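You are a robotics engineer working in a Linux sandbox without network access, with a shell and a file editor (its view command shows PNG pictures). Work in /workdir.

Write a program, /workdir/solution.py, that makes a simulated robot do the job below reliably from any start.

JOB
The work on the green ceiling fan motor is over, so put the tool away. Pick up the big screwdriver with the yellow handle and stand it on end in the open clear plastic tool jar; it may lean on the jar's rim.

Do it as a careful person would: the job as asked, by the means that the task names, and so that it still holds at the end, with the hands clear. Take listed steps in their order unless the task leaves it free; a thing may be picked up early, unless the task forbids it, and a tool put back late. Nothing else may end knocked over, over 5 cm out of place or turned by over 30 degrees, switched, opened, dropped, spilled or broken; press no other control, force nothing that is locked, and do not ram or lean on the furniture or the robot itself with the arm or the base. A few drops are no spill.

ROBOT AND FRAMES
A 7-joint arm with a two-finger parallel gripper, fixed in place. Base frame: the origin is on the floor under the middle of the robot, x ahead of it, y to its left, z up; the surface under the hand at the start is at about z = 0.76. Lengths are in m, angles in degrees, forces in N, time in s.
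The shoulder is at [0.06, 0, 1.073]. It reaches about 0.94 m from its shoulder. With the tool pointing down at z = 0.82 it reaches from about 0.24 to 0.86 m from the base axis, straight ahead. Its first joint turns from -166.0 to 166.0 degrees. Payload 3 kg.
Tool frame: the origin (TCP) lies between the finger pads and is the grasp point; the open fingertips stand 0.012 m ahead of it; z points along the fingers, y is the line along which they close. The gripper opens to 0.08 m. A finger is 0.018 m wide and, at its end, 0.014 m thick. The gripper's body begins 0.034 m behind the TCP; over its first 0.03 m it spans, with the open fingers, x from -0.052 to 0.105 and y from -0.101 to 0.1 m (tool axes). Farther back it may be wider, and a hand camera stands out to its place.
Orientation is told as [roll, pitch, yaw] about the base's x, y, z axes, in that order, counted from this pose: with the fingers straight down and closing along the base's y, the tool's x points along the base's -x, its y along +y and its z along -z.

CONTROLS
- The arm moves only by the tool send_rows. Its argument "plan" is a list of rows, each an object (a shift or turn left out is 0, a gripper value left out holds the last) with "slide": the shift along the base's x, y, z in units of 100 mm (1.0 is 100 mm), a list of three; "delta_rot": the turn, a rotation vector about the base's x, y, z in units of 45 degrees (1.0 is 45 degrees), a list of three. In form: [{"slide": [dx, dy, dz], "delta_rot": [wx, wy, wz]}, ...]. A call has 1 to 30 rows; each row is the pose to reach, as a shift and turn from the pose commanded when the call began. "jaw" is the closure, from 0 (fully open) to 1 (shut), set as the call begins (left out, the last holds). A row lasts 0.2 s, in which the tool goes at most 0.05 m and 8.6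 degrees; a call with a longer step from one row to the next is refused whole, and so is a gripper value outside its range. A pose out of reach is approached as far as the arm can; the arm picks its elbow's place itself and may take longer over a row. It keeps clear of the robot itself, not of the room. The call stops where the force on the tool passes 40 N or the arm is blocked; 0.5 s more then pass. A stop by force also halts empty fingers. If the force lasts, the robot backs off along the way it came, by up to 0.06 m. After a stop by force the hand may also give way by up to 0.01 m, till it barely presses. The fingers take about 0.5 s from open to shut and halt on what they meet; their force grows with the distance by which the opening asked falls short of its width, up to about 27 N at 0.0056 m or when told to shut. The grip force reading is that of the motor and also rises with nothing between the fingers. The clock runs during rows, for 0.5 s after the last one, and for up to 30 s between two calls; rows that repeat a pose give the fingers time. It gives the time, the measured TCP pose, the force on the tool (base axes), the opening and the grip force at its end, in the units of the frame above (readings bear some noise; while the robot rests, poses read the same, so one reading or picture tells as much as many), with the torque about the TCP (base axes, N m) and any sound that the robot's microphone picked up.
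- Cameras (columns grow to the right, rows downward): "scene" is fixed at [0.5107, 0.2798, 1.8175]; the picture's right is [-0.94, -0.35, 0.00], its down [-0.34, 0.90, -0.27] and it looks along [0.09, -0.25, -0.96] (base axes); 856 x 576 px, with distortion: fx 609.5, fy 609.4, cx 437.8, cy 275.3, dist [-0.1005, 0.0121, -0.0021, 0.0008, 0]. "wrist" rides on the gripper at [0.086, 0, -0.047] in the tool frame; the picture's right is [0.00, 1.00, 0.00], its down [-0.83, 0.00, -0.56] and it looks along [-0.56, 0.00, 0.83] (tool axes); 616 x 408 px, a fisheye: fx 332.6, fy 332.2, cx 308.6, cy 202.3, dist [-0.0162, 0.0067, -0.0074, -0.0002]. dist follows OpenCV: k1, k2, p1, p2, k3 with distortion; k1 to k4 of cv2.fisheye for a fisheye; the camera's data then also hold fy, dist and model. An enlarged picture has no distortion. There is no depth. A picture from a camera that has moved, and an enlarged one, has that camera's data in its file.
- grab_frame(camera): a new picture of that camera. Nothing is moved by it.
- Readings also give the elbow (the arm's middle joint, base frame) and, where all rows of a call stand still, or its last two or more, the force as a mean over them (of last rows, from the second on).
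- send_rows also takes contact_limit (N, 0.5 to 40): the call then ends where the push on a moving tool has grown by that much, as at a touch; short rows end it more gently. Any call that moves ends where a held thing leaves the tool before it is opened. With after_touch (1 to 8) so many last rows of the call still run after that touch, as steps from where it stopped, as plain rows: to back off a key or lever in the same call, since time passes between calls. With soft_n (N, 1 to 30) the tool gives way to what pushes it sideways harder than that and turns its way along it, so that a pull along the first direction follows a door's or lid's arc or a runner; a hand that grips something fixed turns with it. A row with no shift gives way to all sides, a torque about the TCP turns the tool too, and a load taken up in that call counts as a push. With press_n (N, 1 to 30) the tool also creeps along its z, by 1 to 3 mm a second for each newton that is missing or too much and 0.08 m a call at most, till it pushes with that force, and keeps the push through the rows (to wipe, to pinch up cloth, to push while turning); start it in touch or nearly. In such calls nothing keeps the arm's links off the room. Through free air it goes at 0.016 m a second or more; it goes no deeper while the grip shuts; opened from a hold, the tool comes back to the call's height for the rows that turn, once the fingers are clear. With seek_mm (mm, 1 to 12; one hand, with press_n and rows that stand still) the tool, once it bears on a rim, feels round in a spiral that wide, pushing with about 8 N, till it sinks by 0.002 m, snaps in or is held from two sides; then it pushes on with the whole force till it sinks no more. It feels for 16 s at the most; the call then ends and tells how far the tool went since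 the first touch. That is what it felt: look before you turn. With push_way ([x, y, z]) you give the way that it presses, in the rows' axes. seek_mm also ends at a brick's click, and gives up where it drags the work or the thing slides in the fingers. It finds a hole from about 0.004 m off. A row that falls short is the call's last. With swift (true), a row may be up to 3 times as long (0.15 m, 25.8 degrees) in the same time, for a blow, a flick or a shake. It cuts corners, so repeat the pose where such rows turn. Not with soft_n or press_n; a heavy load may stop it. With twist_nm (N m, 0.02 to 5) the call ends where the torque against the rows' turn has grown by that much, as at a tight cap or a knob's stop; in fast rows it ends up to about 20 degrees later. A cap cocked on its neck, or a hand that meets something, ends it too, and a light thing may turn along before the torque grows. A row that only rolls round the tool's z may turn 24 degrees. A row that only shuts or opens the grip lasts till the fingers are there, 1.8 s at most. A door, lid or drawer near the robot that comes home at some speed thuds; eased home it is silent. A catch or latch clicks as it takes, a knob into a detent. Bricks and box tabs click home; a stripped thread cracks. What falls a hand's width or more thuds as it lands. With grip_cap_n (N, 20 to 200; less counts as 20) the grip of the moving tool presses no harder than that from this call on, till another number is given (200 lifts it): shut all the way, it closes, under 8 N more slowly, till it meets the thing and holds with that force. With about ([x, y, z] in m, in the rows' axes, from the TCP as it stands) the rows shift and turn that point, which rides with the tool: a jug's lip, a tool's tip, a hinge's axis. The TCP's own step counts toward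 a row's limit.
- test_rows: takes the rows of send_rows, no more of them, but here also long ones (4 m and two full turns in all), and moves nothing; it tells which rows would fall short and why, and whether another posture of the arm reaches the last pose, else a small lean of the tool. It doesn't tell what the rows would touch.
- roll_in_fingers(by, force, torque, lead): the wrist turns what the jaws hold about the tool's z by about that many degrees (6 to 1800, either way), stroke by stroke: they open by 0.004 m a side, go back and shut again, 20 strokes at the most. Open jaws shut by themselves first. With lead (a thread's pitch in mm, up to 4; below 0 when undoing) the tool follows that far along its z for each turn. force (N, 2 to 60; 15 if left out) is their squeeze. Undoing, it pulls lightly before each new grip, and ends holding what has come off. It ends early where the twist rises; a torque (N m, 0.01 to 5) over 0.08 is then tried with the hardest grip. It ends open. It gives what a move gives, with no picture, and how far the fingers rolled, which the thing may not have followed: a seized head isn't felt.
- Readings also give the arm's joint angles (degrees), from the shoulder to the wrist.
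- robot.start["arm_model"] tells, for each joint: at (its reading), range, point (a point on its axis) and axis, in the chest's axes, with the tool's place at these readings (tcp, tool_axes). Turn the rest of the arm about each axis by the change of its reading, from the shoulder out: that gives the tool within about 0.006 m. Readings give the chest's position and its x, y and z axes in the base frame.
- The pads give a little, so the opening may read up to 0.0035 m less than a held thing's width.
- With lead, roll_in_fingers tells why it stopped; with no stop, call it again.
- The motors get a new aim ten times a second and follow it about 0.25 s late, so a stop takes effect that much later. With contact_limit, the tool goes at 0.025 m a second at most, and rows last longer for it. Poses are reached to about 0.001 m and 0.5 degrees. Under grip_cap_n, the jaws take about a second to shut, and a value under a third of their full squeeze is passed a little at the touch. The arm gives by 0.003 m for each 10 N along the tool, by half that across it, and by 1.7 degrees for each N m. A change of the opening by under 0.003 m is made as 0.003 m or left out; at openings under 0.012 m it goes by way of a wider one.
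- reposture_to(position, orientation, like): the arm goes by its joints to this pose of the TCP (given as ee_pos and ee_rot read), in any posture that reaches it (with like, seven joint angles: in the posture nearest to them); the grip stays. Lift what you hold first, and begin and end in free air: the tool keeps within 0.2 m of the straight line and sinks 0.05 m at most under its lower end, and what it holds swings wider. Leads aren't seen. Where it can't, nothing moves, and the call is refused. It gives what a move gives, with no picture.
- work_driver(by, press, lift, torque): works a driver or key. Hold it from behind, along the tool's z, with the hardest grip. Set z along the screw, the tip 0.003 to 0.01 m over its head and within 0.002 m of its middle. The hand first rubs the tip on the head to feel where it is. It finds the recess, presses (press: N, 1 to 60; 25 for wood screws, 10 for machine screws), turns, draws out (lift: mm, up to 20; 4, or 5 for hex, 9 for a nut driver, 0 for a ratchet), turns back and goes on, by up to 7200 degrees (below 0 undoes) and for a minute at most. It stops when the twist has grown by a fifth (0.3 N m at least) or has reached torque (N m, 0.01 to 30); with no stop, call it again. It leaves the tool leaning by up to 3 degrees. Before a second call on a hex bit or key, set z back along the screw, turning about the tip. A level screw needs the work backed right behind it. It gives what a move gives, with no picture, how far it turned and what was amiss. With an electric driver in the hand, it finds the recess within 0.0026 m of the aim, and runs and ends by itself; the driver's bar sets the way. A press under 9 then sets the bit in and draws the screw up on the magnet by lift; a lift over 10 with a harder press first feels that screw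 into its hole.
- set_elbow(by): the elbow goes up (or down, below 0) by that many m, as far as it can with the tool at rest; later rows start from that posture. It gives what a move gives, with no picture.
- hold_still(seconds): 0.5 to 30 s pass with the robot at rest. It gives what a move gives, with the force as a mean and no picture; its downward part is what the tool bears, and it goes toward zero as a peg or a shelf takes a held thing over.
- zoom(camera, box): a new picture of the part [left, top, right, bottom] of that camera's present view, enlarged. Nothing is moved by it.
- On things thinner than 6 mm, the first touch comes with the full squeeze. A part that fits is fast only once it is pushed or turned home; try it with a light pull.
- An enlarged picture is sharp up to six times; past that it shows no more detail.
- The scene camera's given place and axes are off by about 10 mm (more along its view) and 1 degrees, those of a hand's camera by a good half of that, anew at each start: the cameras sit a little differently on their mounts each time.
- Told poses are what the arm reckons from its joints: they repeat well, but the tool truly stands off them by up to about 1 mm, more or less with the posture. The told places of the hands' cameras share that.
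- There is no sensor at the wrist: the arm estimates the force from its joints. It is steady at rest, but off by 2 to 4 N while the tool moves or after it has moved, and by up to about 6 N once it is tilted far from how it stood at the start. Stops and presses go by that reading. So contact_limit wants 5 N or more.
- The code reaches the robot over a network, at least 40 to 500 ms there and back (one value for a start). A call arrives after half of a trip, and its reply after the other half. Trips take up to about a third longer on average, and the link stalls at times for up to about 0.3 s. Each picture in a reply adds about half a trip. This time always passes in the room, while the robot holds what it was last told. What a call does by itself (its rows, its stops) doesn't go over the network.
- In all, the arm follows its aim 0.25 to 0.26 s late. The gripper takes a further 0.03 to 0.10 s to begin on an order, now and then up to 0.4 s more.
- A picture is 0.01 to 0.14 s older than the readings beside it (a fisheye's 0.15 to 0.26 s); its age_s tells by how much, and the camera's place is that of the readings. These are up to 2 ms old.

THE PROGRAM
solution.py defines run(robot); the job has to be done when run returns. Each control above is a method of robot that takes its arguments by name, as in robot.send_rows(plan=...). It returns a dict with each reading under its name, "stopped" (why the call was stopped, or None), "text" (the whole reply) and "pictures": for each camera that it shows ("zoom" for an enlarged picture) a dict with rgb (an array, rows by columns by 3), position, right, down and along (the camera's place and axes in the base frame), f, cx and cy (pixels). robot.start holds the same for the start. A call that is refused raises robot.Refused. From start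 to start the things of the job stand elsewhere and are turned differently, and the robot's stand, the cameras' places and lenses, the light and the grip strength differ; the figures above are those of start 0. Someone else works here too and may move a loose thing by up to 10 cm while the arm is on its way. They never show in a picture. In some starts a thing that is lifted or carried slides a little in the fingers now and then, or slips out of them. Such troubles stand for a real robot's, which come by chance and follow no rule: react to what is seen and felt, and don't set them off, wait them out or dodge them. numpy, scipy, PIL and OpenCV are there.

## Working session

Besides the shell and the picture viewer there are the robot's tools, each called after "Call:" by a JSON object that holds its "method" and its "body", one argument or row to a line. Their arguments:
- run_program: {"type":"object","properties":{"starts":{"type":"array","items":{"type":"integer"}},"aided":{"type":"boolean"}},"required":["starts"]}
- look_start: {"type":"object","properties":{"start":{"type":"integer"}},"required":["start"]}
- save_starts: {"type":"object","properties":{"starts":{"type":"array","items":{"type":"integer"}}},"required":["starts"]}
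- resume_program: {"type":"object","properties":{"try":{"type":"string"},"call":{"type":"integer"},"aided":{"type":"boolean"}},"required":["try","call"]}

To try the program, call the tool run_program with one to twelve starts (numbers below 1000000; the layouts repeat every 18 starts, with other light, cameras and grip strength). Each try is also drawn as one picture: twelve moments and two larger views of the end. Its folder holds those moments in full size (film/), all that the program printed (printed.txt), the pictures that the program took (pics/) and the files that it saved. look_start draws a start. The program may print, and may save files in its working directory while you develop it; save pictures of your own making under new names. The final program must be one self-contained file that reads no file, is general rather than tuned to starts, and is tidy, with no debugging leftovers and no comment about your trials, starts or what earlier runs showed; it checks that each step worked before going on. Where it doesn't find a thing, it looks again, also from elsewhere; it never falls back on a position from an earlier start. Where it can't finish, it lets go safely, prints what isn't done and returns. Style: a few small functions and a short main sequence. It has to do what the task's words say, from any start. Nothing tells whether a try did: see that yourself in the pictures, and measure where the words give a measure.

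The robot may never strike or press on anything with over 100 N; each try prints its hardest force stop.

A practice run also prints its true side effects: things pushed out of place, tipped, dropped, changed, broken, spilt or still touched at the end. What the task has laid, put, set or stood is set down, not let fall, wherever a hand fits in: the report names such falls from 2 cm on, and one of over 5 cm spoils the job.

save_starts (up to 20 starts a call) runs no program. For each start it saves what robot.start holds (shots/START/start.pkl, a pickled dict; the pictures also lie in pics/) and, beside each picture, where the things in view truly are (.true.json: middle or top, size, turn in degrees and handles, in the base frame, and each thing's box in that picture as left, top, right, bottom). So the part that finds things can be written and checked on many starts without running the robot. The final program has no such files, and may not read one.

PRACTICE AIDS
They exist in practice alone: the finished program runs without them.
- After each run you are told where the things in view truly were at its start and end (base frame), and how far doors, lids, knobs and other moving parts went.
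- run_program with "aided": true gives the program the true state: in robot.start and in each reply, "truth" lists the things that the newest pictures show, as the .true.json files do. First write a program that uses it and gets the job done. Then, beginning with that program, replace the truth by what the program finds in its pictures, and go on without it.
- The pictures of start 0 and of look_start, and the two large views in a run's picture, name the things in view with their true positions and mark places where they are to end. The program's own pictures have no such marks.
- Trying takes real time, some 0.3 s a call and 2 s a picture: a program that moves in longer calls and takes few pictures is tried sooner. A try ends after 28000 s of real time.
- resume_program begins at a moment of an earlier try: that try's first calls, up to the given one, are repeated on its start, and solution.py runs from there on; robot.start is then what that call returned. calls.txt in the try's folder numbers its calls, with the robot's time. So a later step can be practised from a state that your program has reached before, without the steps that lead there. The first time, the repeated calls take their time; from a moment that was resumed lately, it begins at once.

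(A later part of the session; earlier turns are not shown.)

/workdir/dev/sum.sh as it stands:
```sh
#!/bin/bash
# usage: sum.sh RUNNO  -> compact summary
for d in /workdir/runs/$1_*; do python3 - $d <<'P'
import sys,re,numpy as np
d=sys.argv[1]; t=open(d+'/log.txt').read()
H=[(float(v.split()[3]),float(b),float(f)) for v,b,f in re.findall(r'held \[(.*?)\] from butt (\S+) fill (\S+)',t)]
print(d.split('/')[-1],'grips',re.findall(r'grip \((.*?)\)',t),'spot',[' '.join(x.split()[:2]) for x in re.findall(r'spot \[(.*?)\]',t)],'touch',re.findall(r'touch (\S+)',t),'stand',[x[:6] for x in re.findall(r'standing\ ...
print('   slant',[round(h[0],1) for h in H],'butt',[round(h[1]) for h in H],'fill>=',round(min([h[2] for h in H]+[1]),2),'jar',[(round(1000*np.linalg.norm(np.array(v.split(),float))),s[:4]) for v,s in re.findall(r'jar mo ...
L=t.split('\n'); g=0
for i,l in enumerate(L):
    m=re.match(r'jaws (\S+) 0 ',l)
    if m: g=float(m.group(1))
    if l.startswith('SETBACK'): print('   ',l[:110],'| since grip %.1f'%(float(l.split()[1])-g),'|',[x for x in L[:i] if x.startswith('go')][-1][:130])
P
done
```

View /workdir/runs/019_start104/film.png

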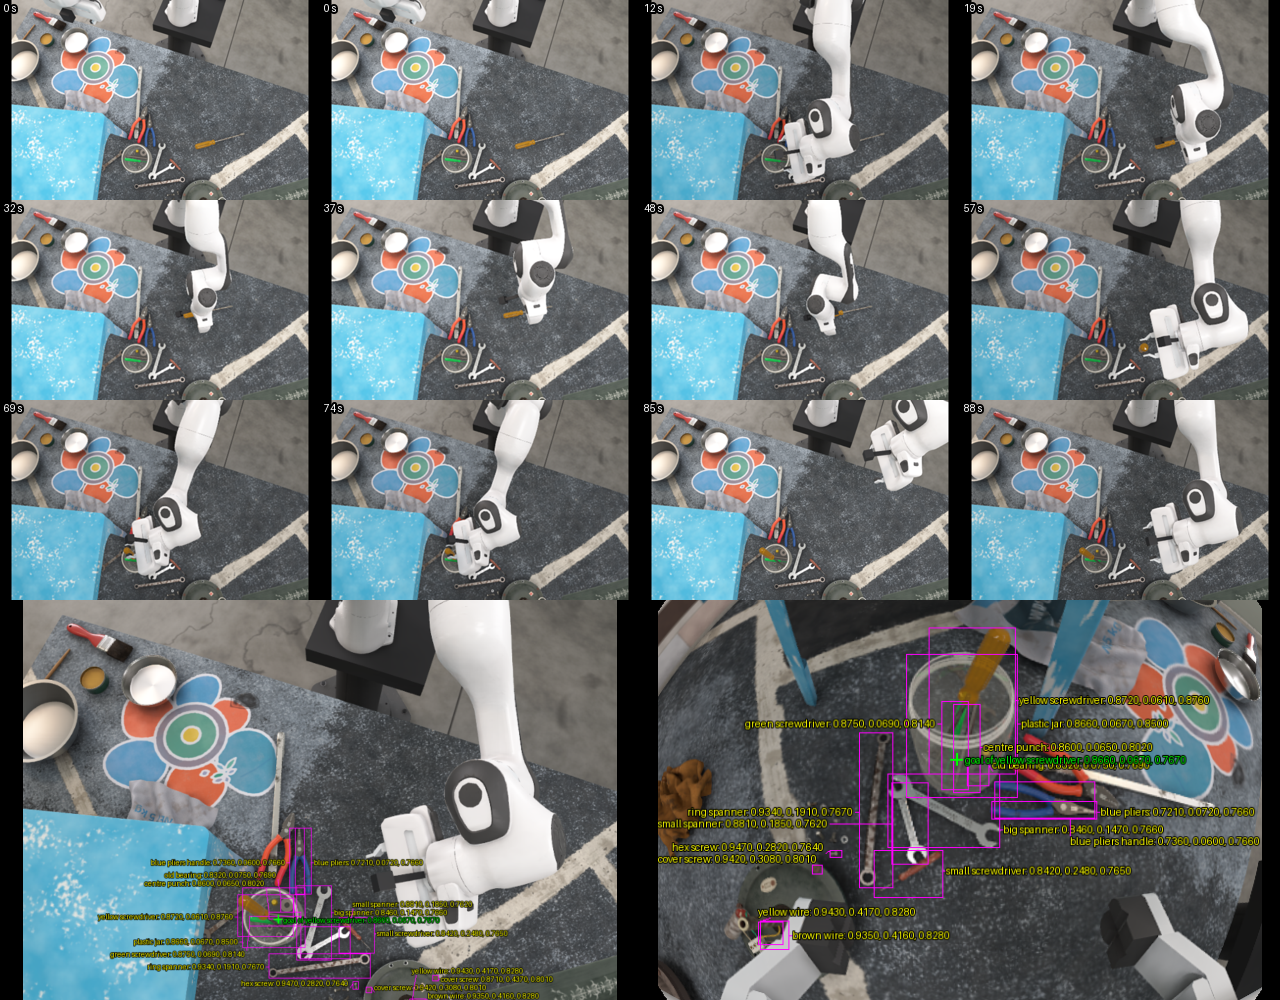

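Call:
{"method": "run_program", "body": {
  "starts": [131,132,133,134,135,136,137,138,139,140,141,142]
}}

```text
start 131: the program ran to its end; ended at 102 s after 61 calls; force stops 0; side effects: none; picture: runs/020_start131/film.png
truly, at the start (base frame, m): yellow screwdriver middle [0.543, 0.331, 0.772], turned -176.0 degrees; plastic jar middle [0.815, 0.067, 0.85], turned -90.0 degrees
truly, at the end (base frame, m): yellow screwdriver middle [0.821, 0.064, 0.874], turned 75.0 degrees; plastic jar middle [0.815, 0.067, 0.85], turned -90.0 degrees; small screwdriver middle [0.792, 0.248, 0.765], turned 64.0 degrees; green screwdriver middle [0.825, 0.069, 0.814], turned 103.0 degrees; cover screw middle [0.892, 0.308, 0.801], turned -90.0 degrees; big spanner middle [0.796, 0.147, 0.766], turned -177.0 degrees; centre punch middle [0.81, 0.065, 0.802], turned 104.0 degrees; small spanner middle [0.831, 0.185, 0.762], turned 138.0 degrees; brown wire middle [0.885, 0.416, 0.828]; blue pliers middle [0.671, 0.072, 0.766], turned -159.0 degrees; yellow wire middle [0.893, 0.417, 0.828]; blue pliers handle middle [0.686, 0.06, 0.766], turned to 0.0 degrees (shut 0.0, open 32.0); old bearing middle [0.781, 0.075, 0.769], turned -90.0 degrees; ring spanner middle [0.884, 0.191, 0.767], turned -62.0 degrees; hex screw middle [0.897, 0.282, 0.764], turned 145.0 degrees; green motor shaft middle [0.893, 0.392, 0.794], turned to -0.0 degrees (shut 0.0, open 360.0)
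truly, parts that move: blue pliers handle turns from 0 (shut) to 32 (open) degrees: 0 at the start, 0 to 0 on the way, 0 at the end; green motor shaft turns from 0 (shut) to 360 (open) degrees: -0 at the start, -0 to -0 on the way, -0 at the end; red pliers handle turns from 0 (shut) to 32 (open) degrees: -0 at the start, -0 to -0 on the way, -0 at the end
The screwdriver stands in the jar.

start 132: the program ran to its end; ended at 106 s after 63 calls; force stops 0; side effects: none; picture: runs/020_start132/film.png
truly, at the start (base frame, m): yellow screwdriver middle [0.611, 0.368, 0.772], turned -71.0 degrees; plastic jar middle [0.865, 0.067, 0.85], turned -90.0 degrees
truly, at the end (base frame, m): yellow screwdriver middle [0.87, 0.062, 0.875], turned 73.0 degrees; plastic jar middle [0.866, 0.067, 0.85], turned -90.0 degrees; green screwdriver middle [0.875, 0.069, 0.814], turned 103.0 degrees; small screwdriver middle [0.842, 0.248, 0.765], turned 64.0 degrees; centre punch middle [0.86, 0.065, 0.802], turned 104.0 degrees; big spanner middle [0.846, 0.147, 0.766], turned -177.0 degrees; cover screw middle [0.942, 0.308, 0.801], turned -90.0 degrees; small spanner middle [0.881, 0.185, 0.762], turned 138.0 degrees; blue pliers middle [0.721, 0.072, 0.766], turned -159.0 degrees; old bearing middle [0.832, 0.075, 0.769], turned -90.0 degrees; blue pliers handle middle [0.736, 0.06, 0.766], turned to 0.0 degrees (shut 0.0, open 32.0); ring spanner middle [0.934, 0.191, 0.767], turned -62.0 degrees; cover screw middle [0.871, 0.437, 0.801], turned -90.0 degrees; wire connector middle [0.836, 0.045, 0.772], turned -90.0 degrees; red pliers middle [0.71, 0.02, 0.77], turned -179.0 degrees; hex screw middle [0.947, 0.282, 0.764], turned 145.0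 degrees
truly, parts that move: blue pliers handle turns from 0 (shut) to 32 (open) degrees: 0 at the start, 0 to 0 on the way, 0 at the end; green motor shaft turns from 0 (shut) to 360 (open) degrees: -0 at the start, -0 to -0 on the way, -0 at the end; red pliers handle turns from 0 (shut) to 32 (open) degrees: -0 at the start, -0 to -0 on the way, -0 at the end
The screwdriver stands in the jar.

start 133: the program ran to its end; ended at 513 s after 348 calls; force stops 0; side effects: none; picture: runs/020_start133/film.png
truly, at the start (base frame, m): yellow screwdriver middle [0.643, 0.348, 0.772], turned -43.0 degrees; plastic jar middle [0.865, 0.017, 0.85], turned -90.0 degrees
truly, at the end (base frame, m): yellow screwdriver middle [0.87, 0.012, 0.876], turned 72.0 degrees; plastic jar middle [0.866, 0.017, 0.85], turned -90.0 degrees; small screwdriver middle [0.841, 0.183, 0.765], turned 47.0 degrees; cover screw middle [0.942, 0.258, 0.801], turned -90.0 degrees; green screwdriver middle [0.875, 0.019, 0.814], turned 103.0 degrees; brown wire middle [0.935, 0.366, 0.828]; yellow wire middle [0.943, 0.367, 0.828]; big spanner middle [0.846, 0.096, 0.766], turned -178.0 degrees; centre punch middle [0.86, 0.015, 0.802], turned 104.0 degrees; small spanner middle [0.884, 0.133, 0.762], turned 136.0 degrees; cover screw middle [0.871, 0.387, 0.801], turned -90.0 degrees; ring spanner middle [0.942, 0.143, 0.767], turned -66.0 degrees; green motor shaft middle [0.943, 0.342, 0.794], turned to -0.0 degrees (shut 0.0, open 360.0); green wire middle [0.979, 0.375, 0.831]; hex screw middle [0.947, 0.232, 0.764], turned 145.0 degrees; green fan motor middle [0.943, 0.342, 0.79], turned -90.0 degrees
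truly, parts that move: blue pliers handle turns from 0 (shut) to 32 (open) degrees: 0 at the start, 0 to 0 on the way, 0 at the end; green motor shaft turns from 0 (shut) to 360 (open) degrees: -0 at the start, -0 to -0 on the way, -0 at the end; red pliers handle turns from 0 (shut) to 32 (open) degrees: -0 at the start, -0 to -0 on the way, -0 at the end
Setback: a move was cut short (stopped in row 10: the held thing left the tool; the commanded pose is now the measured one)
Setback: a move was cut short (stopped in row 7: the held thing left the tool; the commanded pose is now the measured one)
Setback: the hand met something over the handle
Setback: the hand met something over the handle
Setback: the hand met something over the handle
Setback: the hand met something over the handle
Setback: a move was cut short (stopped in row 4: the held thing left the tool; the commanded pose is now the measured one)
Setback: a move was cut short (stopped in row 7: the held thing left the tool; the commanded pose is now the measured one)
Setback: a move was cut short (stopped in row 12: the held thing left the tool; the commanded pose is now the measured one)
Setback: a move was cut short (stopped in row 5: the held thing left the tool; the commanded pose is now the measured one)
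Setback: a move was cut short (stopped in row 6: the held thing left the tool; the commanded pose is now the measured one)
The screwdriver stands in the jar.

start 134: the program ran to its end; ended at 100 s after 61 calls; force stops 0; side effects: none; picture: runs/020_start134/film.png
truly, at the start (base frame, m): yellow screwdriver middle [0.535, 0.47, 0.772], turned 170.0 degrees; plastic jar middle [0.815, 0.067, 0.85], turned -90.0 degrees
truly, at the end (base frame, m): yellow screwdriver middle [0.82, 0.063, 0.875], turned 72.0 degrees; plastic jar middle [0.815, 0.067, 0.85], turned -90.0 degrees; small screwdriver middle [0.792, 0.248, 0.765], turned 64.0 degrees; green screwdriver middle [0.825, 0.069, 0.814], turned 103.0 degrees; cover screw middle [0.892, 0.308, 0.801], turned -90.0 degrees; big spanner middle [0.796, 0.147, 0.766], turned -177.0 degrees; centre punch middle [0.81, 0.065, 0.802], turned 104.0 degrees; brown wire middle [0.885, 0.416, 0.828]; small spanner middle [0.831, 0.185, 0.762], turned 138.0 degrees; yellow wire middle [0.893, 0.417, 0.828]; cover screw middle [0.821, 0.437, 0.801], turned -90.0 degrees; blue pliers middle [0.671, 0.072, 0.766], turned -159.0 degrees; ring spanner middle [0.884, 0.191, 0.767], turned -62.0 degrees; old bearing middle [0.781, 0.075, 0.769], turned -90.0 degrees; blue pliers handle middle [0.686, 0.06, 0.766], turned to 0.0 degrees (shut 0.0, open 32.0); green motor shaft middle [0.893, 0.392, 0.794], turned to -0.0 degrees (shut 0.0, open 360.0)
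truly, parts that move: blue pliers handle turns from 0 (shut) to 32 (open) degrees: 0 at the start, 0 to 0 on the way, 0 at the end; green motor shaft turns from 0 (shut) to 360 (open) degrees: -0 at the start, -0 to -0 on the way, -0 at the end; red pliers handle turns from 0 (shut) to 32 (open) degrees: -0 at the start, -0 to -0 on the way, -0 at the end
The screwdriver stands in the jar.

start 135: the program ran to its end; ended at 104 s after 63 calls; force stops 0; side effects: none; picture: runs/020_start135/film.png
truly, at the start (base frame, m): yellow screwdriver middle [0.686, 0.39, 0.772], turned -97.0 degrees; plastic jar middle [0.815, 0.067, 0.85], turned -90.0 degrees
truly, at the end (base frame, m): yellow screwdriver middle [0.82, 0.062, 0.875], turned 72.0 degrees; plastic jar middle [0.816, 0.067, 0.85], turned -90.0 degrees; small screwdriver middle [0.792, 0.248, 0.765], turned 64.0 degrees; cover screw middle [0.892, 0.308, 0.801], turned -90.0 degrees; green screwdriver middle [0.825, 0.069, 0.814], turned 103.0 degrees; brown wire middle [0.885, 0.416, 0.828]; yellow wire middle [0.893, 0.417, 0.828]; big spanner middle [0.796, 0.147, 0.766], turned -177.0 degrees; cover screw middle [0.821, 0.437, 0.801], turned -90.0 degrees; small spanner middle [0.831, 0.185, 0.762], turned 138.0 degrees; centre punch middle [0.81, 0.065, 0.802], turned 104.0 degrees; ring spanner middle [0.884, 0.191, 0.767], turned -62.0 degrees; blue pliers middle [0.671, 0.072, 0.766], turned -159.0 degrees; green motor shaft middle [0.893, 0.392, 0.794], turned to -0.0 degrees (shut 0.0, open 360.0); green fan motor middle [0.893, 0.392, 0.79], turned -90.0 degrees; green wire middle [0.929, 0.425, 0.831]
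truly, parts that move: blue pliers handle turns from 0 (shut) to 32 (open) degrees: 0 at the start, 0 to 0 on the way, 0 at the end; green motor shaft turns from 0 (shut) to 360 (open) degrees: -0 at the start, -0 to -0 on the way, -0 at the end; red pliers handle turns from 0 (shut) to 32 (open) degrees: -0 at the start, -0 to -0 on the way, -0 at the end
The screwdriver stands in the jar.

start 136: the program ran to its end; ended at 271 s after 153 calls; force stops 0; side effects: none; picture: runs/020_start136/film.png
truly, at the start (base frame, m): yellow screwdriver middle [0.639, 0.393, 0.772], turned -107.0 degrees; plastic jar middle [0.865, 0.117, 0.85], turned -90.0 degrees
truly, at the end (base frame, m): yellow screwdriver middle [0.872, 0.112, 0.875], turned 68.0 degrees; plastic jar middle [0.866, 0.117, 0.85], turned -90.0 degrees; green screwdriver middle [0.875, 0.119, 0.814], turned 103.0 degrees; centre punch middle [0.86, 0.115, 0.802], turned 104.0 degrees; small screwdriver middle [0.842, 0.298, 0.765], turned 64.0 degrees; big spanner middle [0.846, 0.197, 0.766], turned -177.0 degrees; blue pliers middle [0.721, 0.122, 0.766], turned -159.0 degrees; small spanner middle [0.881, 0.235, 0.762], turned 138.0 degrees; old bearing middle [0.832, 0.125, 0.769], turned -90.0 degrees; blue pliers handle middle [0.736, 0.11, 0.766], turned to 0.0 degrees (shut 0.0, open 32.0); cover screw middle [0.942, 0.358, 0.801], turned -90.0 degrees; wire connector middle [0.836, 0.095, 0.772], turned -90.0 degrees; ring spanner middle [0.934, 0.241, 0.767], turned -62.0 degrees; red pliers middle [0.71, 0.07, 0.77], turned -179.0 degrees; hex nut middle [0.854, 0.083, 0.767], turned -65.0 degrees; red pliers handle middle [0.718, 0.047, 0.773], turned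 to -0.0 degrees (shut 0.0, open 32.0)
truly, parts that move: blue pliers handle turns from 0 (shut) to 32 (open) degrees: 0 at the start, 0 to 0 on the way, 0 at the end; green motor shaft turns from 0 (shut) to 360 (open) degrees: -0 at the start, -0 to -0 on the way, -0 at the end; red pliers handle turns from 0 (shut) to 32 (open) degrees: -0 at the start, -0 to -0 on the way, -0 at the end
Setback: a move was cut short (stopped in row 6: the held thing left the tool; the commanded pose is now the measured one)
Setback: a move was cut short (stopped in row 5: the held thing left the tool; the commanded pose is now the measured one)
Setback: a move was cut short (stopped in row 5: the held thing left the tool; the commanded pose is now the measured one)
Setback: a move was cut short (stopped in row 8: the held thing left the tool; the commanded pose is now the measured one)
The screwdriver stands in the jar.

start 137: the program ran to its end; ended at 118 s after 83 calls; force stops 0; side effects: none; picture: runs/020_start137/film.png
truly, at the start (base frame, m): yellow screwdriver middle [0.546, 0.373, 0.772], turned -174.0 degrees; plastic jar middle [0.815, 0.067, 0.85], turned -90.0 degrees
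truly, at the end (base frame, m): yellow screwdriver middle [0.821, 0.062, 0.876], turned 72.0 degrees; plastic jar middle [0.816, 0.067, 0.85], turned -90.0 degrees; small screwdriver middle [0.792, 0.248, 0.765], turned 64.0 degrees; cover screw middle [0.892, 0.308, 0.801], turned -90.0 degrees; green screwdriver middle [0.825, 0.069, 0.814], turned 103.0 degrees; brown wire middle [0.885, 0.416, 0.828]; big spanner middle [0.796, 0.147, 0.766], turned -177.0 degrees; centre punch middle [0.81, 0.065, 0.802], turned 104.0 degrees; yellow wire middle [0.893, 0.417, 0.828]; small spanner middle [0.831, 0.185, 0.762], turned 138.0 degrees; cover screw middle [0.821, 0.437, 0.801], turned -90.0 degrees; ring spanner middle [0.884, 0.191, 0.767], turned -62.0 degrees; blue pliers middle [0.671, 0.072, 0.766], turned -159.0 degrees; old bearing middle [0.782, 0.075, 0.769], turned -90.0 degrees; green motor shaft middle [0.893, 0.392, 0.794], turned to -0.0 degrees (shut 0.0, open 360.0); green wire middle [0.929, 0.426, 0.831]
truly, parts that move: blue pliers handle turns from 0 (shut) to 32 (open) degrees: 0 at the start, 0 to 0 on the way, 0 at the end; green motor shaft turns from 0 (shut) to 360 (open) degrees: -0 at the start, -0 to -0 on the way, -0 at the end; red pliers handle turns from 0 (shut) to 32 (open) degrees: -0 at the start, -0 to -0 on the way, -0 at the end
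Setback: a move was cut short (stopped in row 5: the held thing left the tool; the commanded pose is now the measured one)
The screwdriver stands in the jar.

start 138: the program ran to its end; ended at 187 s after 107 calls; force stops 0; side effects: none; picture: runs/020_start138/film.png
truly, at the start (base frame, m): yellow screwdriver middle [0.617, 0.369, 0.772], turned -92.0 degrees; plastic jar middle [0.815, 0.067, 0.85], turned -90.0 degrees
truly, at the end (base frame, m): yellow screwdriver middle [0.816, 0.064, 0.874], turned 58.0 degrees; plastic jar middle [0.816, 0.067, 0.85], turned -90.0 degrees; green screwdriver middle [0.825, 0.069, 0.814], turned 103.0 degrees; small screwdriver middle [0.792, 0.248, 0.765], turned 64.0 degrees; centre punch middle [0.81, 0.065, 0.802], turned 104.0 degrees; cover screw middle [0.892, 0.308, 0.801], turned -90.0 degrees; big spanner middle [0.796, 0.147, 0.766], turned -177.0 degrees; small spanner middle [0.831, 0.185, 0.762], turned 138.0 degrees; blue pliers middle [0.671, 0.072, 0.766], turned -159.0 degrees; brown wire middle [0.885, 0.416, 0.828]; old bearing middle [0.782, 0.075, 0.769], turned -90.0 degrees; ring spanner middle [0.884, 0.191, 0.767], turned -62.0 degrees; blue pliers handle middle [0.686, 0.06, 0.766], turned to 0.0 degrees (shut 0.0, open 32.0); cover screw middle [0.821, 0.437, 0.801], turned -90.0 degrees; wire connector middle [0.785, 0.045, 0.772], turned -90.0 degrees; hex screw middle [0.897, 0.282, 0.764], turned 145.0 degrees
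truly, parts that move: blue pliers handle turns from 0 (shut) to 32 (open) degrees: 0 at the start, 0 to 0 on the way, 0 at the end; green motor shaft turns from 0 (shut) to 360 (open) degrees: -0 at the start, -0 to -0 on the way, -0 at the end; red pliers handle turns from 0 (shut) to 32 (open) degrees: -0 at the start, -0 to -0 on the way, -0 at the end
Setback: a move was cut short (stopped in row 22: the held thing left the tool; the commanded pose is now the measured one)
Setback: a move was cut short (stopped in row 5: the held thing left the tool; the commanded pose is now the measured one)
The screwdriver stands in the jar.

start 139: the program ran to its end; ended at 861 s after 532 calls; force stops 0; side effects: none; picture: runs/020_start139/film.png
truly, at the start (base frame, m): yellow screwdriver middle [0.629, 0.231, 0.772], turned -64.0 degrees; plastic jar middle [0.815, 0.017, 0.85], turned -90.0 degrees
truly, at the end (base frame, m): yellow screwdriver middle [0.743, 0.166, 0.773], turned 93.0 degrees; plastic jar middle [0.816, 0.016, 0.85], turned -90.0 degrees; small screwdriver middle [0.793, 0.197, 0.765], turned 64.0 degrees; cover screw middle [0.892, 0.258, 0.801], turned -90.0 degrees; green screwdriver middle [0.825, 0.019, 0.814], turned 103.0 degrees; brown wire middle [0.885, 0.366, 0.828]; yellow wire middle [0.893, 0.367, 0.828]; big spanner middle [0.796, 0.096, 0.766], turned -178.0 degrees; centre punch middle [0.81, 0.014, 0.802], turned 104.0 degrees; small spanner middle [0.832, 0.135, 0.762], turned 137.0 degrees; cover screw middle [0.821, 0.387, 0.801], turned -90.0 degrees; ring spanner middle [0.884, 0.141, 0.767], turned -62.0 degrees; green motor shaft middle [0.893, 0.342, 0.794], turned to -0.0 degrees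 (shut 0.0, open 360.0); green wire middle [0.929, 0.376, 0.831]; green fan motor middle [0.893, 0.342, 0.79], turned -90.0 degrees; blue pliers middle [0.671, 0.022, 0.766], turned -159.0 degrees
truly, parts that move: blue pliers handle turns from 0 (shut) to 32 (open) degrees: 0 at the start, 0 to 0 on the way, 0 at the end; green motor shaft turns from 0 (shut) to 360 (open) degrees: -0 at the start, -0 to -0 on the way, -0 at the end; red pliers handle turns from 0 (shut) to 32 (open) degrees: -0 at the start, -0 to -0 on the way, -0 at the end
Setback: a move was cut short (stopped in row 22: the held thing left the tool; the commanded pose is now the measured one)
Setback: a move was cut short (stopped in row 3: the force on the tool changed by as much as was asked; the commanded pose now lies on the row's line, as far along as the tool got)
Setback: a move was cut short (stopped in row 14: the held thing left the tool; the commanded pose is now the measured one)
Setback: a move was cut short (stopped in row 4: the held thing left the tool; the commanded pose is now the measured one)
Setback: a move was cut short (stopped in row 5: the held thing left the tool; the commanded pose is now the measured one)
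Setback: a move was cut short (stopped in row 3: the force on the tool changed by as much as was asked; the commanded pose now lies on the row's line, as far along as the tool got)
Setback: a move was cut short (stopped in row 9: the held thing left the tool; the commanded pose is now the measured one)
Setback: the hand met something over the handle
Setback: the hand met something over the handle
Setback: the hand met something over the handle
Setback: the hand met something over the handle
Setback: the hand met something over the handle
Setback: the hand met something over the handle
Setback: the hand met something over the handle
Setback: the hand met something over the handle
Setback: the hand met something over the handle
Setback: the hand met something over the handle
Setback: the hand met something over the handle
Setback: the hand met something over the handle
Setback: the hand met something over the handle
Not done: the screwdriver does not stand in the jar.

start 140: the program ran to its end; ended at 113 s after 61 calls; force stops 0; side effects: none; picture: runs/020_start140/film.png
truly, at the start (base frame, m): yellow screwdriver middle [0.66, 0.393, 0.772], turned 124.0 degrees; plastic jar middle [0.865, 0.067, 0.85], turned -90.0 degrees
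truly, at the end (base frame, m): yellow screwdriver middle [0.869, 0.063, 0.875], turned 67.0 degrees; plastic jar middle [0.866, 0.067, 0.85], turned -90.0 degrees; small screwdriver middle [0.842, 0.248, 0.765], turned 64.0 degrees; green screwdriver middle [0.875, 0.069, 0.814], turned 103.0 degrees; cover screw middle [0.942, 0.308, 0.801], turned -90.0 degrees; big spanner middle [0.846, 0.147, 0.766], turned -177.0 degrees; centre punch middle [0.86, 0.065, 0.802], turned 104.0 degrees; brown wire middle [0.935, 0.416, 0.828]; small spanner middle [0.881, 0.185, 0.762], turned 138.0 degrees; yellow wire middle [0.943, 0.417, 0.828]; cover screw middle [0.871, 0.437, 0.801], turned -90.0 degrees; blue pliers middle [0.721, 0.072, 0.766], turned -159.0 degrees; ring spanner middle [0.934, 0.191, 0.767], turned -62.0 degrees; old bearing middle [0.832, 0.075, 0.769], turned -90.0 degrees; blue pliers handle middle [0.736, 0.06, 0.766], turned to 0.0 degrees (shut 0.0, open 32.0); green motor shaft middle [0.943, 0.392, 0.794], turned to -0.0 degrees (shut 0.0, open 360.0)
truly, parts that move: blue pliers handle turns from 0 (shut) to 32 (open) degrees: 0 at the start, 0 to 0 on the way, 0 at the end; green motor shaft turns from 0 (shut) to 360 (open) degrees: -0 at the start, -0 to -0 on the way, -0 at the end; red pliers handle turns from 0 (shut) to 32 (open) degrees: -0 at the start, -0 to -0 on the way, -0 at the end
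The screwdriver stands in the jar.

start 141: the program ran to its end; ended at 100 s after 63 calls; force stops 0; side effects: none; picture: runs/020_start141/film.png
truly, at the start (base frame, m): yellow screwdriver middle [0.552, 0.399, 0.772], turned -53.0 degrees; plastic jar middle [0.815, 0.067, 0.85], turned -90.0 degrees
truly, at the end (base frame, m): yellow screwdriver middle [0.824, 0.063, 0.874], turned 79.0 degrees; plastic jar middle [0.816, 0.067, 0.85], turned -90.0 degrees; green screwdriver middle [0.825, 0.069, 0.814], turned 103.0 degrees; small screwdriver middle [0.792, 0.248, 0.765], turned 64.0 degrees; centre punch middle [0.81, 0.065, 0.802], turned 104.0 degrees; cover screw middle [0.892, 0.308, 0.801], turned -90.0 degrees; big spanner middle [0.796, 0.147, 0.766], turned -177.0 degrees; small spanner middle [0.831, 0.185, 0.762], turned 138.0 degrees; brown wire middle [0.885, 0.416, 0.828]; ring spanner middle [0.884, 0.191, 0.767], turned -62.0 degrees; old bearing middle [0.782, 0.075, 0.769], turned -90.0 degrees; blue pliers middle [0.671, 0.072, 0.766], turned -159.0 degrees; cover screw middle [0.821, 0.437, 0.801], turned -90.0 degrees; blue pliers handle middle [0.686, 0.06, 0.766], turned to 0.0 degrees (shut 0.0, open 32.0); hex screw middle [0.897, 0.282, 0.764], turned 145.0 degrees; wire connector middle [0.785, 0.045, 0.772], turned -90.0 degrees
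truly, parts that move: blue pliers handle turns from 0 (shut) to 32 (open) degrees: 0 at the start, 0 to 0 on the way, 0 at the end; green motor shaft turns from 0 (shut) to 360 (open) degrees: -0 at the start, -0 to -0 on the way, -0 at the end; red pliers handle turns from 0 (shut) to 32 (open) degrees: -0 at the start, -0 to -0 on the way, -0 at the end
The screwdriver stands in the jar.

start 142: the program ran to its end; ended at 90 s after 61 calls; force stops 0; side effects: none; picture: runs/020_start142/film.png
truly, at the start (base frame, m): yellow screwdriver middle [0.529, 0.334, 0.772], turned 180.0 degrees; plastic jar middle [0.815, 0.017, 0.85], turned -90.0 degrees; pry bar middle [0.558, -0.087, 0.767], turned -162.0 degrees
truly, at the end (base frame, m): yellow screwdriver middle [0.822, 0.014, 0.874], turned 76.0 degrees; plastic jar middle [0.816, 0.017, 0.85], turned -90.0 degrees; cover screw middle [0.892, 0.258, 0.801], turned -90.0 degrees; small screwdriver middle [0.792, 0.198, 0.765], turned 64.0 degrees; green screwdriver middle [0.825, 0.019, 0.814], turned 103.0 degrees; brown wire middle [0.885, 0.366, 0.828]; yellow wire middle [0.893, 0.367, 0.828]; big spanner middle [0.796, 0.097, 0.766], turned -177.0 degrees; cover screw middle [0.821, 0.387, 0.801], turned -90.0 degrees; small spanner middle [0.831, 0.135, 0.762], turned 138.0 degrees; centre punch middle [0.81, 0.015, 0.802], turned 104.0 degrees; ring spanner middle [0.884, 0.141, 0.767], turned -62.0 degrees; green wire middle [0.929, 0.376, 0.831]; green motor shaft middle [0.893, 0.342, 0.794], turned to -0.0 degrees (shut 0.0, open 360.0); green fan motor middle [0.893, 0.342, 0.79], turned -90.0 degrees; hex screw middle [0.897, 0.232, 0.764], turned 145.0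 degrees
truly, parts that move: blue pliers handle turns from 0 (shut) to 32 (open) degrees: 0 at the start, 0 to 0 on the way, 0 at the end; green motor shaft turns from 0 (shut) to 360 (open) degrees: -0 at the start, -0 to -0 on the way, -0 at the end; red pliers handle turns from 0 (shut) to 32 (open) degrees: -0 at the start, -0 to -0 on the way, -0 at the end
The screwdriver stands in the jar.
```

```bash
cd /workdir && dev/sum.sh 020 | cut -c1-250 | grep -v "hand met" | grep -A14 "start13[36789]" | cut -c1-250
```

```text
020_start133 grips ['0.068, 0, 0', '0.068, 0, 0', '0.027, 16, 0', '0.068, -20, 0', '0.068, -20, 0', '0.068, -20, 0', '0.068, -20, 0', '0.068, -20, 0', '0.068, 0, 0', '0.027, 16, 0', '0.068, 0, 0', '0.068, 0, 0', '0.027, 16, 0', '0.027, 16, 0'] spot [
   slant [15.7, 15.6, 15.6, 15.5, 15.8, 14.8, 14.6, 14.7, 14.8, 14.8] butt [26, 22, 26, 26, 26, 25, 25, 25, 25, 25] fill>= 0.94 jar [(1, '0.40'), (105, '0.30')]
    SETBACK 37.8 a move was cut short (stopped in row 10: the held thing left the tool; the commanded pose is now  | since grip 2.6 | go 37.8 [  0.541    0.2201   0.8084 246.6116   0.      90.    ] [ -0.0311   0.0628   0.0002 -80.9116  -0.       0.1 
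    SETBACK 110.9 a move was cut short (stopped in row 7: the held thing left the tool; the commanded pose is now  | since grip 8.2 | go 110.9 [  0.79     0.1829   1.1877 297.2128  -0.      15.5995] [-0.1244  0.1296 -0.0644  0.0685  0.1353  0.1   ] w
    SETBACK 282.7 a move was cut short (stopped in row 4: the held thing left the tool; the commanded pose is now  | since grip 7.1 | go 282.7 [  0.5872   0.221    0.811  297.2113   0.      70.    ] [ 0.0085  0.0061 -0.0001 11.3542 -0.0938 -0.2   ] w
    SETBACK 315.9 a move was cut short (stopped in row 7: the held thing left the tool; the commanded pose is now  | since grip 1.9 | go 315.9 [  0.5872   0.221    0.8084 297.2113   0.      90.    ] [-0.0006  0.0004  0.0003 -0.2108  0.3    -0.1   ] w
    SETBACK 351.1 a move was cut short (stopped in row 12: the held thing left the tool; the commanded pose is now | since grip 3.5 | go 351.1 [  0.5169   0.4066   0.9824 297.2113   0.      15.6129] [ 0.0616 -0.1047 -0.0328  2.9887  0.     33.4871] w
    SETBACK 382.5 a move was cut short (stopped in row 5: the held thing left the tool; the commanded pose is now  | since grip 1.6 | go 382.5 [  0.5872   0.221    0.8084 297.2113   0.      90.    ] [ 0.0073  0.0145 -0.0004  1.7891  0.2    -0.1   ] w
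    SETBACK 436.4 a move was cut short (stopped in row 6: the held thing left the tool; the commanded pose is now  | since grip 2.1 | go 436.4 [  0.5023   0.3827   0.9824 297.2128   0.      15.5301] [ 0.0939 -0.1836 -0.1308 -0.2877  0.1984 67.2699] w
020_start134 grips ['0.068, 0, 0', '0.027, 16, 0'] spot ['0.0195 0.0325'] touch ['0.0006'] stand ['0.0028', '0.0137']
   slant [15.7, 15.7, 15.6, 15.6, 15.6, 15.6] butt [26, 27, 27, 27, 27, 27] fill>= 0.96 jar [(1, '0.49'), (98, '0.20')]
020_start135 grips ['0.068, 180, 0', '0.027, 16, 0'] spot ['0.0185 0.033'] touch ['-0.0009'] stand ['0.0028', '0.013']
   slant [15.9, 15.8, 15.8, 15.5, 15.8, 15.8] butt [25, 26, 26, 25, 26, 25] fill>= 0.96 jar [(1, '0.41'), (107, '0.22')]
020_start136 grips ['0.068, 180, 0', '0.068, 180, 0', '0.068, 180, 0', '0.068, 180, 0', '0.068, 0, 0', '0.027, 16, 0'] spot ['0.0195 0.029', '0.02 0.03', '0.0195 0.0295', '0.02 0.0305', '0.02 0.0295'] touch ['0.0004'] stand ['0.0035', '0.003', '0.003
   slant [16.0, 16.0, 15.9, 16.0, 15.9, 16.0] butt [26, 27, 27, 27, 27, 27] fill>= 0.95 jar [(1, '0.43'), (99, '0.18')]
    SETBACK 35.8 a move was cut short (stopped in row 6: the held thing left the tool; the commanded pose is now t | since grip 1.9 | go 35.8 [  0.57     0.298    0.8084 144.9985   0.      90.    ] [ 0.0212  0.0974 -0.0004 91.3015  0.      0.3   ] w 
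    SETBACK 77.0 a move was cut short (stopped in row 5: the held thing left the tool; the commanded pose is now t | since grip 1.5 | go 77.0 [  0.5564   0.2836   0.8084 124.2099   0.      90.    ] [  0.0683   0.1097  -0.0006 107.6906  -0.1      0.3 
    SETBACK 116.1 a move was cut short (stopped in row 5: the held thing left the tool; the commanded pose is now  | since grip 1.8 | go 116.1 [  0.5723   0.3016   0.8084 149.9332   0.      90.    ] [ 0.0669  0.0876  0.0011 91.3668  0.      0.1   ] w
    SETBACK 155.9 a move was cut short (stopped in row 8: the held thing left the tool; the commanded pose is now  | since grip 2.2 | go 155.9 [  0.5701   0.297    0.8084 144.4692   0.      90.    ] [-0.0054  0.0704  0.0001 81.0315 -0.2     0.2   ] w
020_start137 grips ['0.068, 0, 0', '0.068, 0, 0', '0.027, 16, 0'] spot ['0.0195 0.0325', '0.0195 0.0325'] touch ['-0.0012'] stand ['0.0028', '0.003', '0.0139']
   slant [16.1, 15.7, 15.8, 15.8, 15.7, 15.8] butt [26, 23, 22, 21, 18, 18] fill>= 0.95 jar [(0, '0.54'), (109, '0.18')]
    SETBACK 29.2 a move was cut short (stopped in row 5: the held thing left the tool; the commanded pose is now t | since grip 1.3 | go 29.2 [  0.5708   0.2567   0.8084 301.1533   0.      90.    ] [ 0.0256  0.0606  0.0009 47.9476  0.5    -0.1   ] w 
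020_start138 grips ['0.068, 180, 0', '0.068, 0, 0', '0.068, 0, 0', '0.027, 16, 0'] spot ['0.021 0.0315', '0.021 0.0315', '0.021 0.0315'] touch ['0.0007'] stand ['0.0028', '0.0028', '0.0031', '0.0133']
   slant [15.9, 15.7, 15.7, 15.7, 15.7, 15.7] butt [26, 26, 26, 25, 26, 26] fill>= 0.95 jar [(1, '0.42'), (106, '0.21')]
    SETBACK 38.2 a move was cut short (stopped in row 22: the held thing left the tool; the commanded pose is now  | since grip 4.9 | go 38.2 [  0.5926   0.2813   0.8084 156.7421   0.      90.    ] [ 0.003   0.0136 -0.0004 14.7581 -0.1     0.1   ] w 
    SETBACK 79.7 a move was cut short (stopped in row 5: the held thing left the tool; the commanded pose is now t | since grip 1.6 | go 79.7 [  0.5716   0.2551   0.8084 300.9763   0.      90.    ] [ 0.0237  0.0399  0.0001 43.5227  0.3     0.2   ] w 
020_start139 grips ['0.068, 0, 0', '0.068, 0, 0', '0.027, 16, 0', '0.068, 0, 0', '0.027, 16, 0', '0.027, 16, 0', '0.068, 0, 0', '0.027, 16, 0', '0.027, 16, 0', '0.13, 180, 0', '0.13, 180, 0', '0.13, 180, 0', '0.13, 180, 0', '0.13, 180, 0', '0.13, 180
   slant [35.5, 34.9, 34.2, 34.6, 34.8, 34.5, 35.4, 34.3, 32.8, 35.9, 36.0, 35.8, 35.6, 35.8] butt [24, 19, 19, 19, 19, 24, 23, 25, 23, 22, 22, 22, 23, 24] fill>= 0.98 jar [(1, '0.70'), (2, '0.71')]
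    SETBACK 38.3 a move was cut short (stopped in row 22: the held thing left the tool; the commanded pose is now  | since grip 4.7 | go 38.3 [  0.5314   0.2263   0.8084 235.9258   0.      90.    ] [ -0.0102   0.009    0.     -14.8258   0.       0.1 
    SETBACK 116.0 a move was cut short (stopped in row 3: the force on the tool changed by as much as was asked; t | since grip 20.5 | go 116.0 [  0.7969  -0.       1.0107 297.3639  14.8487  43.7533] [ 0.0016  0.004   0.0108  0.2174 -1.2202 -0.5443] 
    SETBACK 128.2 a move was cut short (stopped in row 14: the held thing left the tool; the commanded pose is now | since grip 32.7 | go 128.2 [  0.6045   0.1876   0.8285 297.3639   0.     110.    ] [ 0.0007 -0.0003  0.0003  0.0377 -0.2823 -0.1997] 
    SETBACK 179.5 a move was cut short (stopped in row 4: the held thing left the tool; the commanded pose is now  | since grip 1.7 | go 179.5 [  0.5065   0.3767   0.9836 297.2865   0.      34.4842] [ 0.0948 -0.1815 -0.119   0.0135  0.     65.1158] w
    SETBACK 210.3 a move was cut short (stopped in row 5: the held thing left the tool; the commanded pose is now  | since grip 1.9 | go 210.3 [  0.5346   0.3842   0.9849 297.2865   0.      35.3557] [ 0.0874 -0.1647 -0.0901  0.2111  0.2    55.3443] w
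    SETBACK 280.1 a move was cut short (stopped in row 3: the force on the tool changed by as much as was asked; t | since grip 21.7 | go 280.1 [  0.7972   0.001    1.0079 297.2865  14.8368  44.8451] [ 0.0013  0.0029  0.0101 -0.0673 -1.3166 -0.867 ] 
    SETBACK 333.8 a move was cut short (stopped in row 9: the held thing left the tool; the commanded pose is now  | since grip 7.0 | go 333.8 [  0.7405   0.1859   1.186  297.2865  -0.      35.8159] [-0.0586  0.102  -0.0091 -0.0915 -0.2932  0.083 ] w
020_start140 grips ['0.068, 0, 0', '0.027, 16, 0'] spot ['0.0185 0.033'] touch ['0.0019'] stand ['0.0014', '0.0129']
   slant [15.6, 15.1, 14.3, 14.4, 14.2, 14.5] butt [26, 26, 22, 22, 23, 23] fill>= 0.94 jar [(3, '0.73'), (2, '0.22')]
020_start141 grips ['0.068, 0, 0', '0.027, 16, 0'] spot ['0.0175 0.0335'] touch ['0.0003'] stand ['0.002', '0.0133']
   slant [16.0, 15.8, 15.9, 15.7, 15.8, 15.9] butt [25, 26, 26, 25, 25, 26] fill>= 0.96 jar [(1, '0.40'), (108, '0.22')]
020_start142 grips ['0.068, 0, 0', '0.027, 16, 0'] spot ['0.0175 0.0335'] touch ['0.0022'] stand ['0.003', '0.0137']
   slant [15.4, 14.4, 24.8, 11.1, 12.1, 15.2] butt [27, 28, 28, 28, 28, 28] fill>= 0.92 jar [(1, '0.70'), (106, '0.21')]
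```

View /workdir/runs/020_start139/film.png

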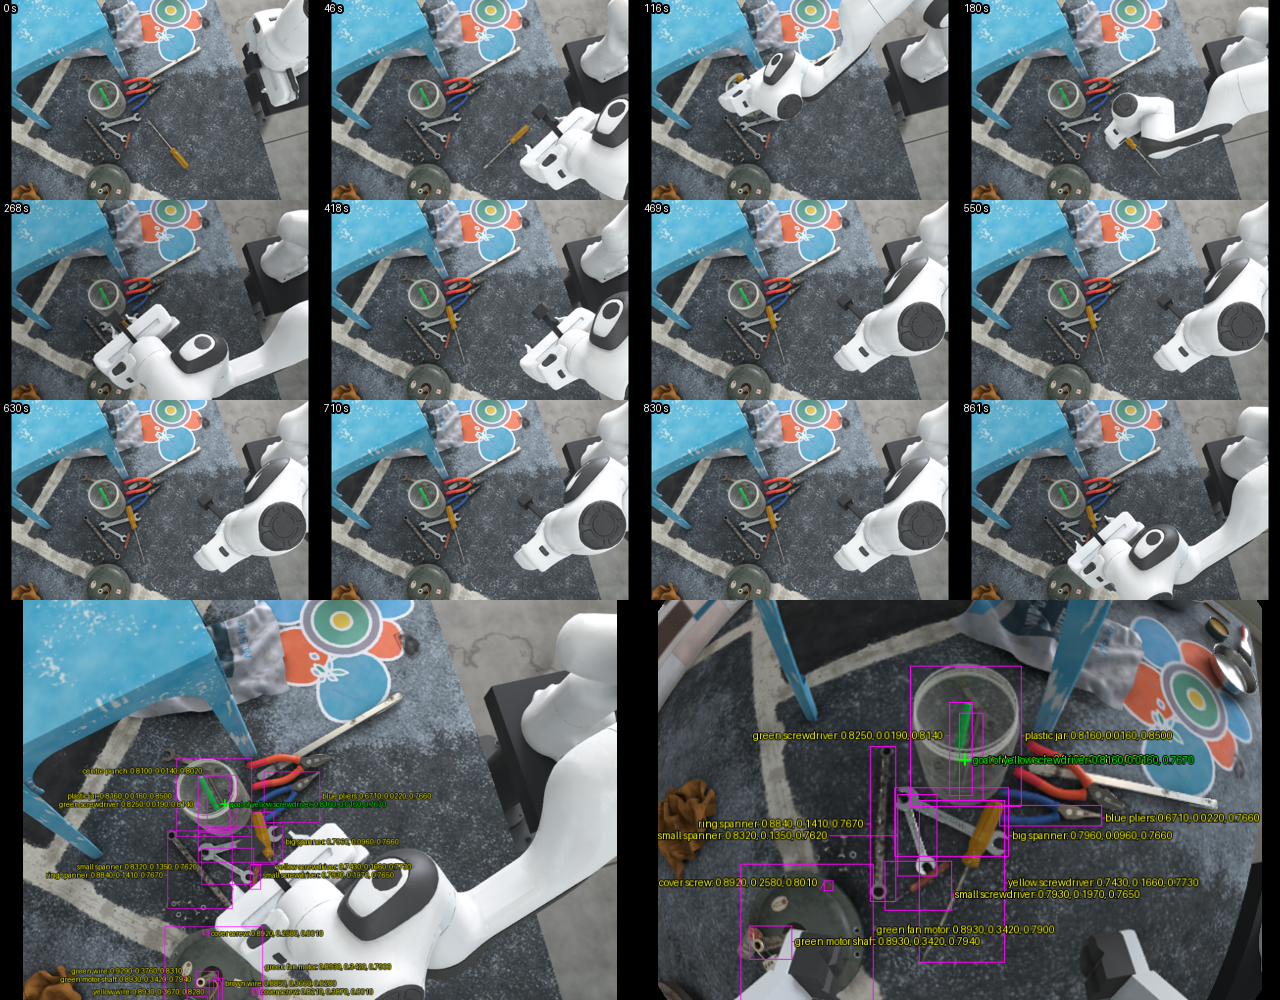

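```bash
cd /workdir && for s in 133 139; do echo == $s; grep -B12 -m2 "hand met" runs/020_start$s/log.txt | grep "^go\|^lying\|^grip" | cut -c1-170; done; ls runs/020_start139/pics | grep zoom | head -8;  ls runs/020_start142/pics | grep zoom; grep "^held" runs/020_start142/log.txt; grep "^held" runs/020_start139/log.txt | head -5
```

```text
== 133
lying? 0.8268 0.821126 [  0.9084   0.1826 157.295   -0.2555]
lying? 1.3485 0 [  0.8166   0.2214 336.7926  -0.3232]
grip (0.068, -20, 0) [  0.8456   0.2088   0.776  337.295    0.      70.    ]
go 132.9 [  0.8456   0.2088   1.01   337.295    0.      70.    ] [-0.0006  0.0003 -0.0002 -0.1289 -0.0941  0.2   ] w 0.08 F [-0.6, 0.0, 0.5] q [9.4, 46.6, 12.7, 63.0, -26
lying? 0.799 0.71608067 [  0.8986   0.1803 157.0917   0.219 ]
lying? 1.3833 0 [  0.8054   0.2194 337.2592   0.0782]
go 135.2 [  0.8359   0.2067   0.856  337.0917   0.      70.    ] [-0.0009  0.0005  0.0004  0.0743 -0.094   0.1   ] w 0.08 F [0.8, 0.3, -2.0] q [9.9, 54.9, 9.7, 70.8, -30.
lying? 0.6371 0.80132604 [  0.899   0.18  157.219   0.069]
lying? 1.1975 0 [  0.8058   0.2191 337.2571   0.0254]
go 138.0 [  0.8363   0.2064   0.821  337.219    0.      70.    ] [-0.0008  0.0006 -0.0005 -0.053  -0.094   0.1   ] w 0.05 F [0.1, 0.9, -0.3] q [10.3, 58.7, 9.0, 69.2, -31
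go 141.0 [  0.8363   0.2064   0.776  337.219    0.      70.    ] [-0.0009  0.0009  0.0059 -0.053  -0.094   0.1   ] w 0.05 F [0.1, -0.1, 0.0] q [10.9, 63.4, 8.1, 66.5, -31
lying? 0.7565 0.7886772 [  0.9104   0.1874 158.3247  -0.3017]
lying? 1.3197 0 [  0.8168   0.2246 338.1192  -0.3251]
grip (0.068, -20, 0) [  0.8472   0.2125   0.776  338.3247   0.      70.    ]
go 166.0 [  0.8472   0.2125   1.01   338.3247   0.      70.    ] [ 0.0001 -0.0002 -0.0003 -0.0935 -0.1878 -0.1001] w 0.08 F [-0.9, -0.6, -1.2] q [10.1, 47.1, 11.9, 62.2, 
lying? 0.8004 0.7012696 [  0.8997   0.1853 158.0347   0.2614]
lying? 1.3397 0 [  0.8065   0.2228 338.0398   0.2087]
go 168.2 [  0.8367   0.2108   0.856  338.0347   0.      70.    ] [ 0.0003 -0.0002  0.0001  0.0965 -0.1878 -0.1001] w 0.08 F [0.2, -2.9, -1.7] q [10.5, 55.4, 9.1, 70.0, -2
lying? 0.6142 0.71069217 [  0.9      0.1857 158.3862   0.0228]
lying? 1.2128 0 [  0.8064   0.2226 338.4559  -0.0306]
go 171.2 [  0.8367   0.2107   0.821  338.3862   0.      70.    ] [ 0.0002  0.0003 -0.     -0.2549 -0.1878 -0.1001] w 0.05 F [-0.9, -1.1, -1.0] q [11.0, 59.1, 8.4, 68.5, -
go 174.2 [  0.8367   0.2107   0.776  338.3862   0.      70.    ] [ 0.0007  0.0002  0.0053 -0.2549 -0.1878 -0.1001] w 0.05 F [0.0, 0.5, -0.6] q [11.5, 64.0, 7.6, 65.5, -31
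== 139
lying? 1.3328 0.04786277 [  0.7454   0.1444 275.2346  -0.8368]
grip (0.13, 180, 0) [ 0.7427  0.1753  0.7734 95.1574  0.     90.    ]
go 355.0 [  0.6825   0.1987   1.0525 145.6897   0.      87.25  ] [-0.0003  0.0004  0.0001 -0.1897  0.     -0.25  ] w 0.0802 F [-0.4, -1.0, 0.1] q [-107.1, -50.7, 100.0, 8
go 357.4 [ 0.7427  0.1753  1.01   95.1574  0.     88.    ] [-0.0002  0.0003 -0.0003 -0.1504  0.1999 -0.    ] w 0.0802 F [-1.9, -1.4, 0.2] q [-118.4, -60.9, 102.0, 79.8, 6
lying? 0.6364 0.56661034 [ 0.7518  0.0396 93.7428  0.0383]
lying? 1.0086 0.15104914 [  0.7456   0.1397 273.3944  -0.0558]
go 359.7 [ 0.7433  0.1693  0.8534 93.7428  0.     90.    ] [-0.0001 -0.0004 -0.0001 -0.0425  0.2    -0.1   ] w 0.0802 F [-1.5, -1.4, 0.5] q [-119.4, -71.2, 110.6, 84.5, 6
lying? 1.1806 0.7579572 [ 0.7516  0.0361 93.5975  0.3425]
lying? 1.2343 0.1244719 [  0.7455   0.1337 273.5671   0.3975]
go 362.4 [ 0.7435  0.1658  0.8184 93.5975  0.     90.    ] [-0.0008  0.0003 -0.0001  0.2029  0.2    -0.1   ] w 0.0502 F [-1.5, -0.9, 0.3] q [-120.4, -73.6, 112.9, 84.2, 7
go 365.1 [ 0.7435  0.1658  0.7734 93.5975  0.     90.    ] [-0.0002  0.0001  0.0084  0.2025  0.     -0.1   ] w 0.0502 F [-1.9, -1.5, 0.4] q [-121.5, -76.5, 115.3, 83.0, 7
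lying? 1.3241 0.029326797 [  0.7455   0.1453 274.9827  -0.8854]
grip (0.13, 180, 0) [ 0.7427  0.1753  0.7734 95.1619  0.     90.    ]
go 395.1 [  0.6825   0.1986   1.0525 145.6931   0.      87.25  ] [ 0.     -0.0002 -0.0001 -0.184   0.1998  0.15  ] w 0.0802 F [-2.6, -2.1, 0.4] q [-109.5, -42.4, 108.5, 9
go 397.6 [ 0.7427  0.1753  1.01   95.1619  0.     88.    ] [-0.0003 -0.0004 -0.0005 -0.3557  0.1999  0.2   ] w 0.0802 F [-1.4, -1.0, -0.1] q [-120.0, -55.3, 108.7, 80.5, 
lying? 0.6244 0.56828976 [ 0.7521  0.0402 93.7808 -0.0197]
lying? 1.0106 0.16937709 [  0.7457   0.1402 273.4624  -0.1732]
go 399.8 [ 0.7435  0.17    0.8534 93.7808  0.     90.    ] [-0.0001 -0.0002 -0.0005 -0.1813  0.3     0.1   ] w 0.0802 F [-2.3, -2.5, 0.1] q [-121.5, -66.3, 116.4, 84.8, 6
lying? 1.2045 0.77390146 [ 0.7516  0.0352 93.644   0.3976]
lying? 1.2479 0.11702633 [  0.7452   0.1334 273.766    0.4326]
go 402.4 [ 0.7433  0.1649  0.8184 93.644   0.     90.    ] [-0.     -0.0001 -0.0002 -0.0445  0.3     0.1   ] w 0.0502 F [-2.9, -1.4, 0.1] q [-123.2, -68.2, 119.5, 84.6, 6
go 405.2 [ 0.7433  0.1649  0.7734 93.644   0.     90.    ] [0.0003 0.0004 0.0086 0.056  0.     0.1   ] w 0.0502 F [-2.9, -2.4, 0.1] q [-124.4, -71.3, 121.6, 83.4, 65.0, 6
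010_zoom.json
010_zoom.png
040_zoom.json
040_zoom.png
075_zoom.json
075_zoom.png
078_zoom.json
078_zoom.png
010_zoom.json
010_zoom.png
044_zoom.json
044_zoom.png
046_zoom.json
046_zoom.png
050_zoom.json
050_zoom.png
052_zoom.json
052_zoom.png
055_zoom.json
055_zoom.png
058_zoom.json
058_zoom.png
held [26.9392  0.4533 -4.2611 15.4232] from butt 27.1022 fill 0.973
held [27.8603  0.6642 -4.8691 14.3893] from butt 28.1963 fill 0.9219
held [27.5936  0.5828 -6.9626 24.8475] from butt 27.9649 fill 0.9193
held [27.5214  0.7599 -3.7646 11.0741] from butt 27.7321 fill 0.9754
held [27.9434  0.6336 -4.1966 12.1008] from butt 28.2023 fill 0.9768
held [27.6991  0.4215 -5.2119 15.2069] from butt 28.0964 fill 0.9809
held [25.4259 -0.4673 -6.4672 35.5444] from butt 24.4477 fill 0.9876
held [20.6113 -0.2835 -4.2943 34.9164] from butt 19.359 fill 0.9912
held [20.171  -0.584  -4.2401 34.1524] from butt 19.0729 fill 0.9935
held [20.4221 -0.1225 -4.2626 34.6166] from butt 19.2283 fill 0.9909
held [20.5479 -0.0813 -4.2183 34.769 ] from butt 19.2848 fill 0.9919
```

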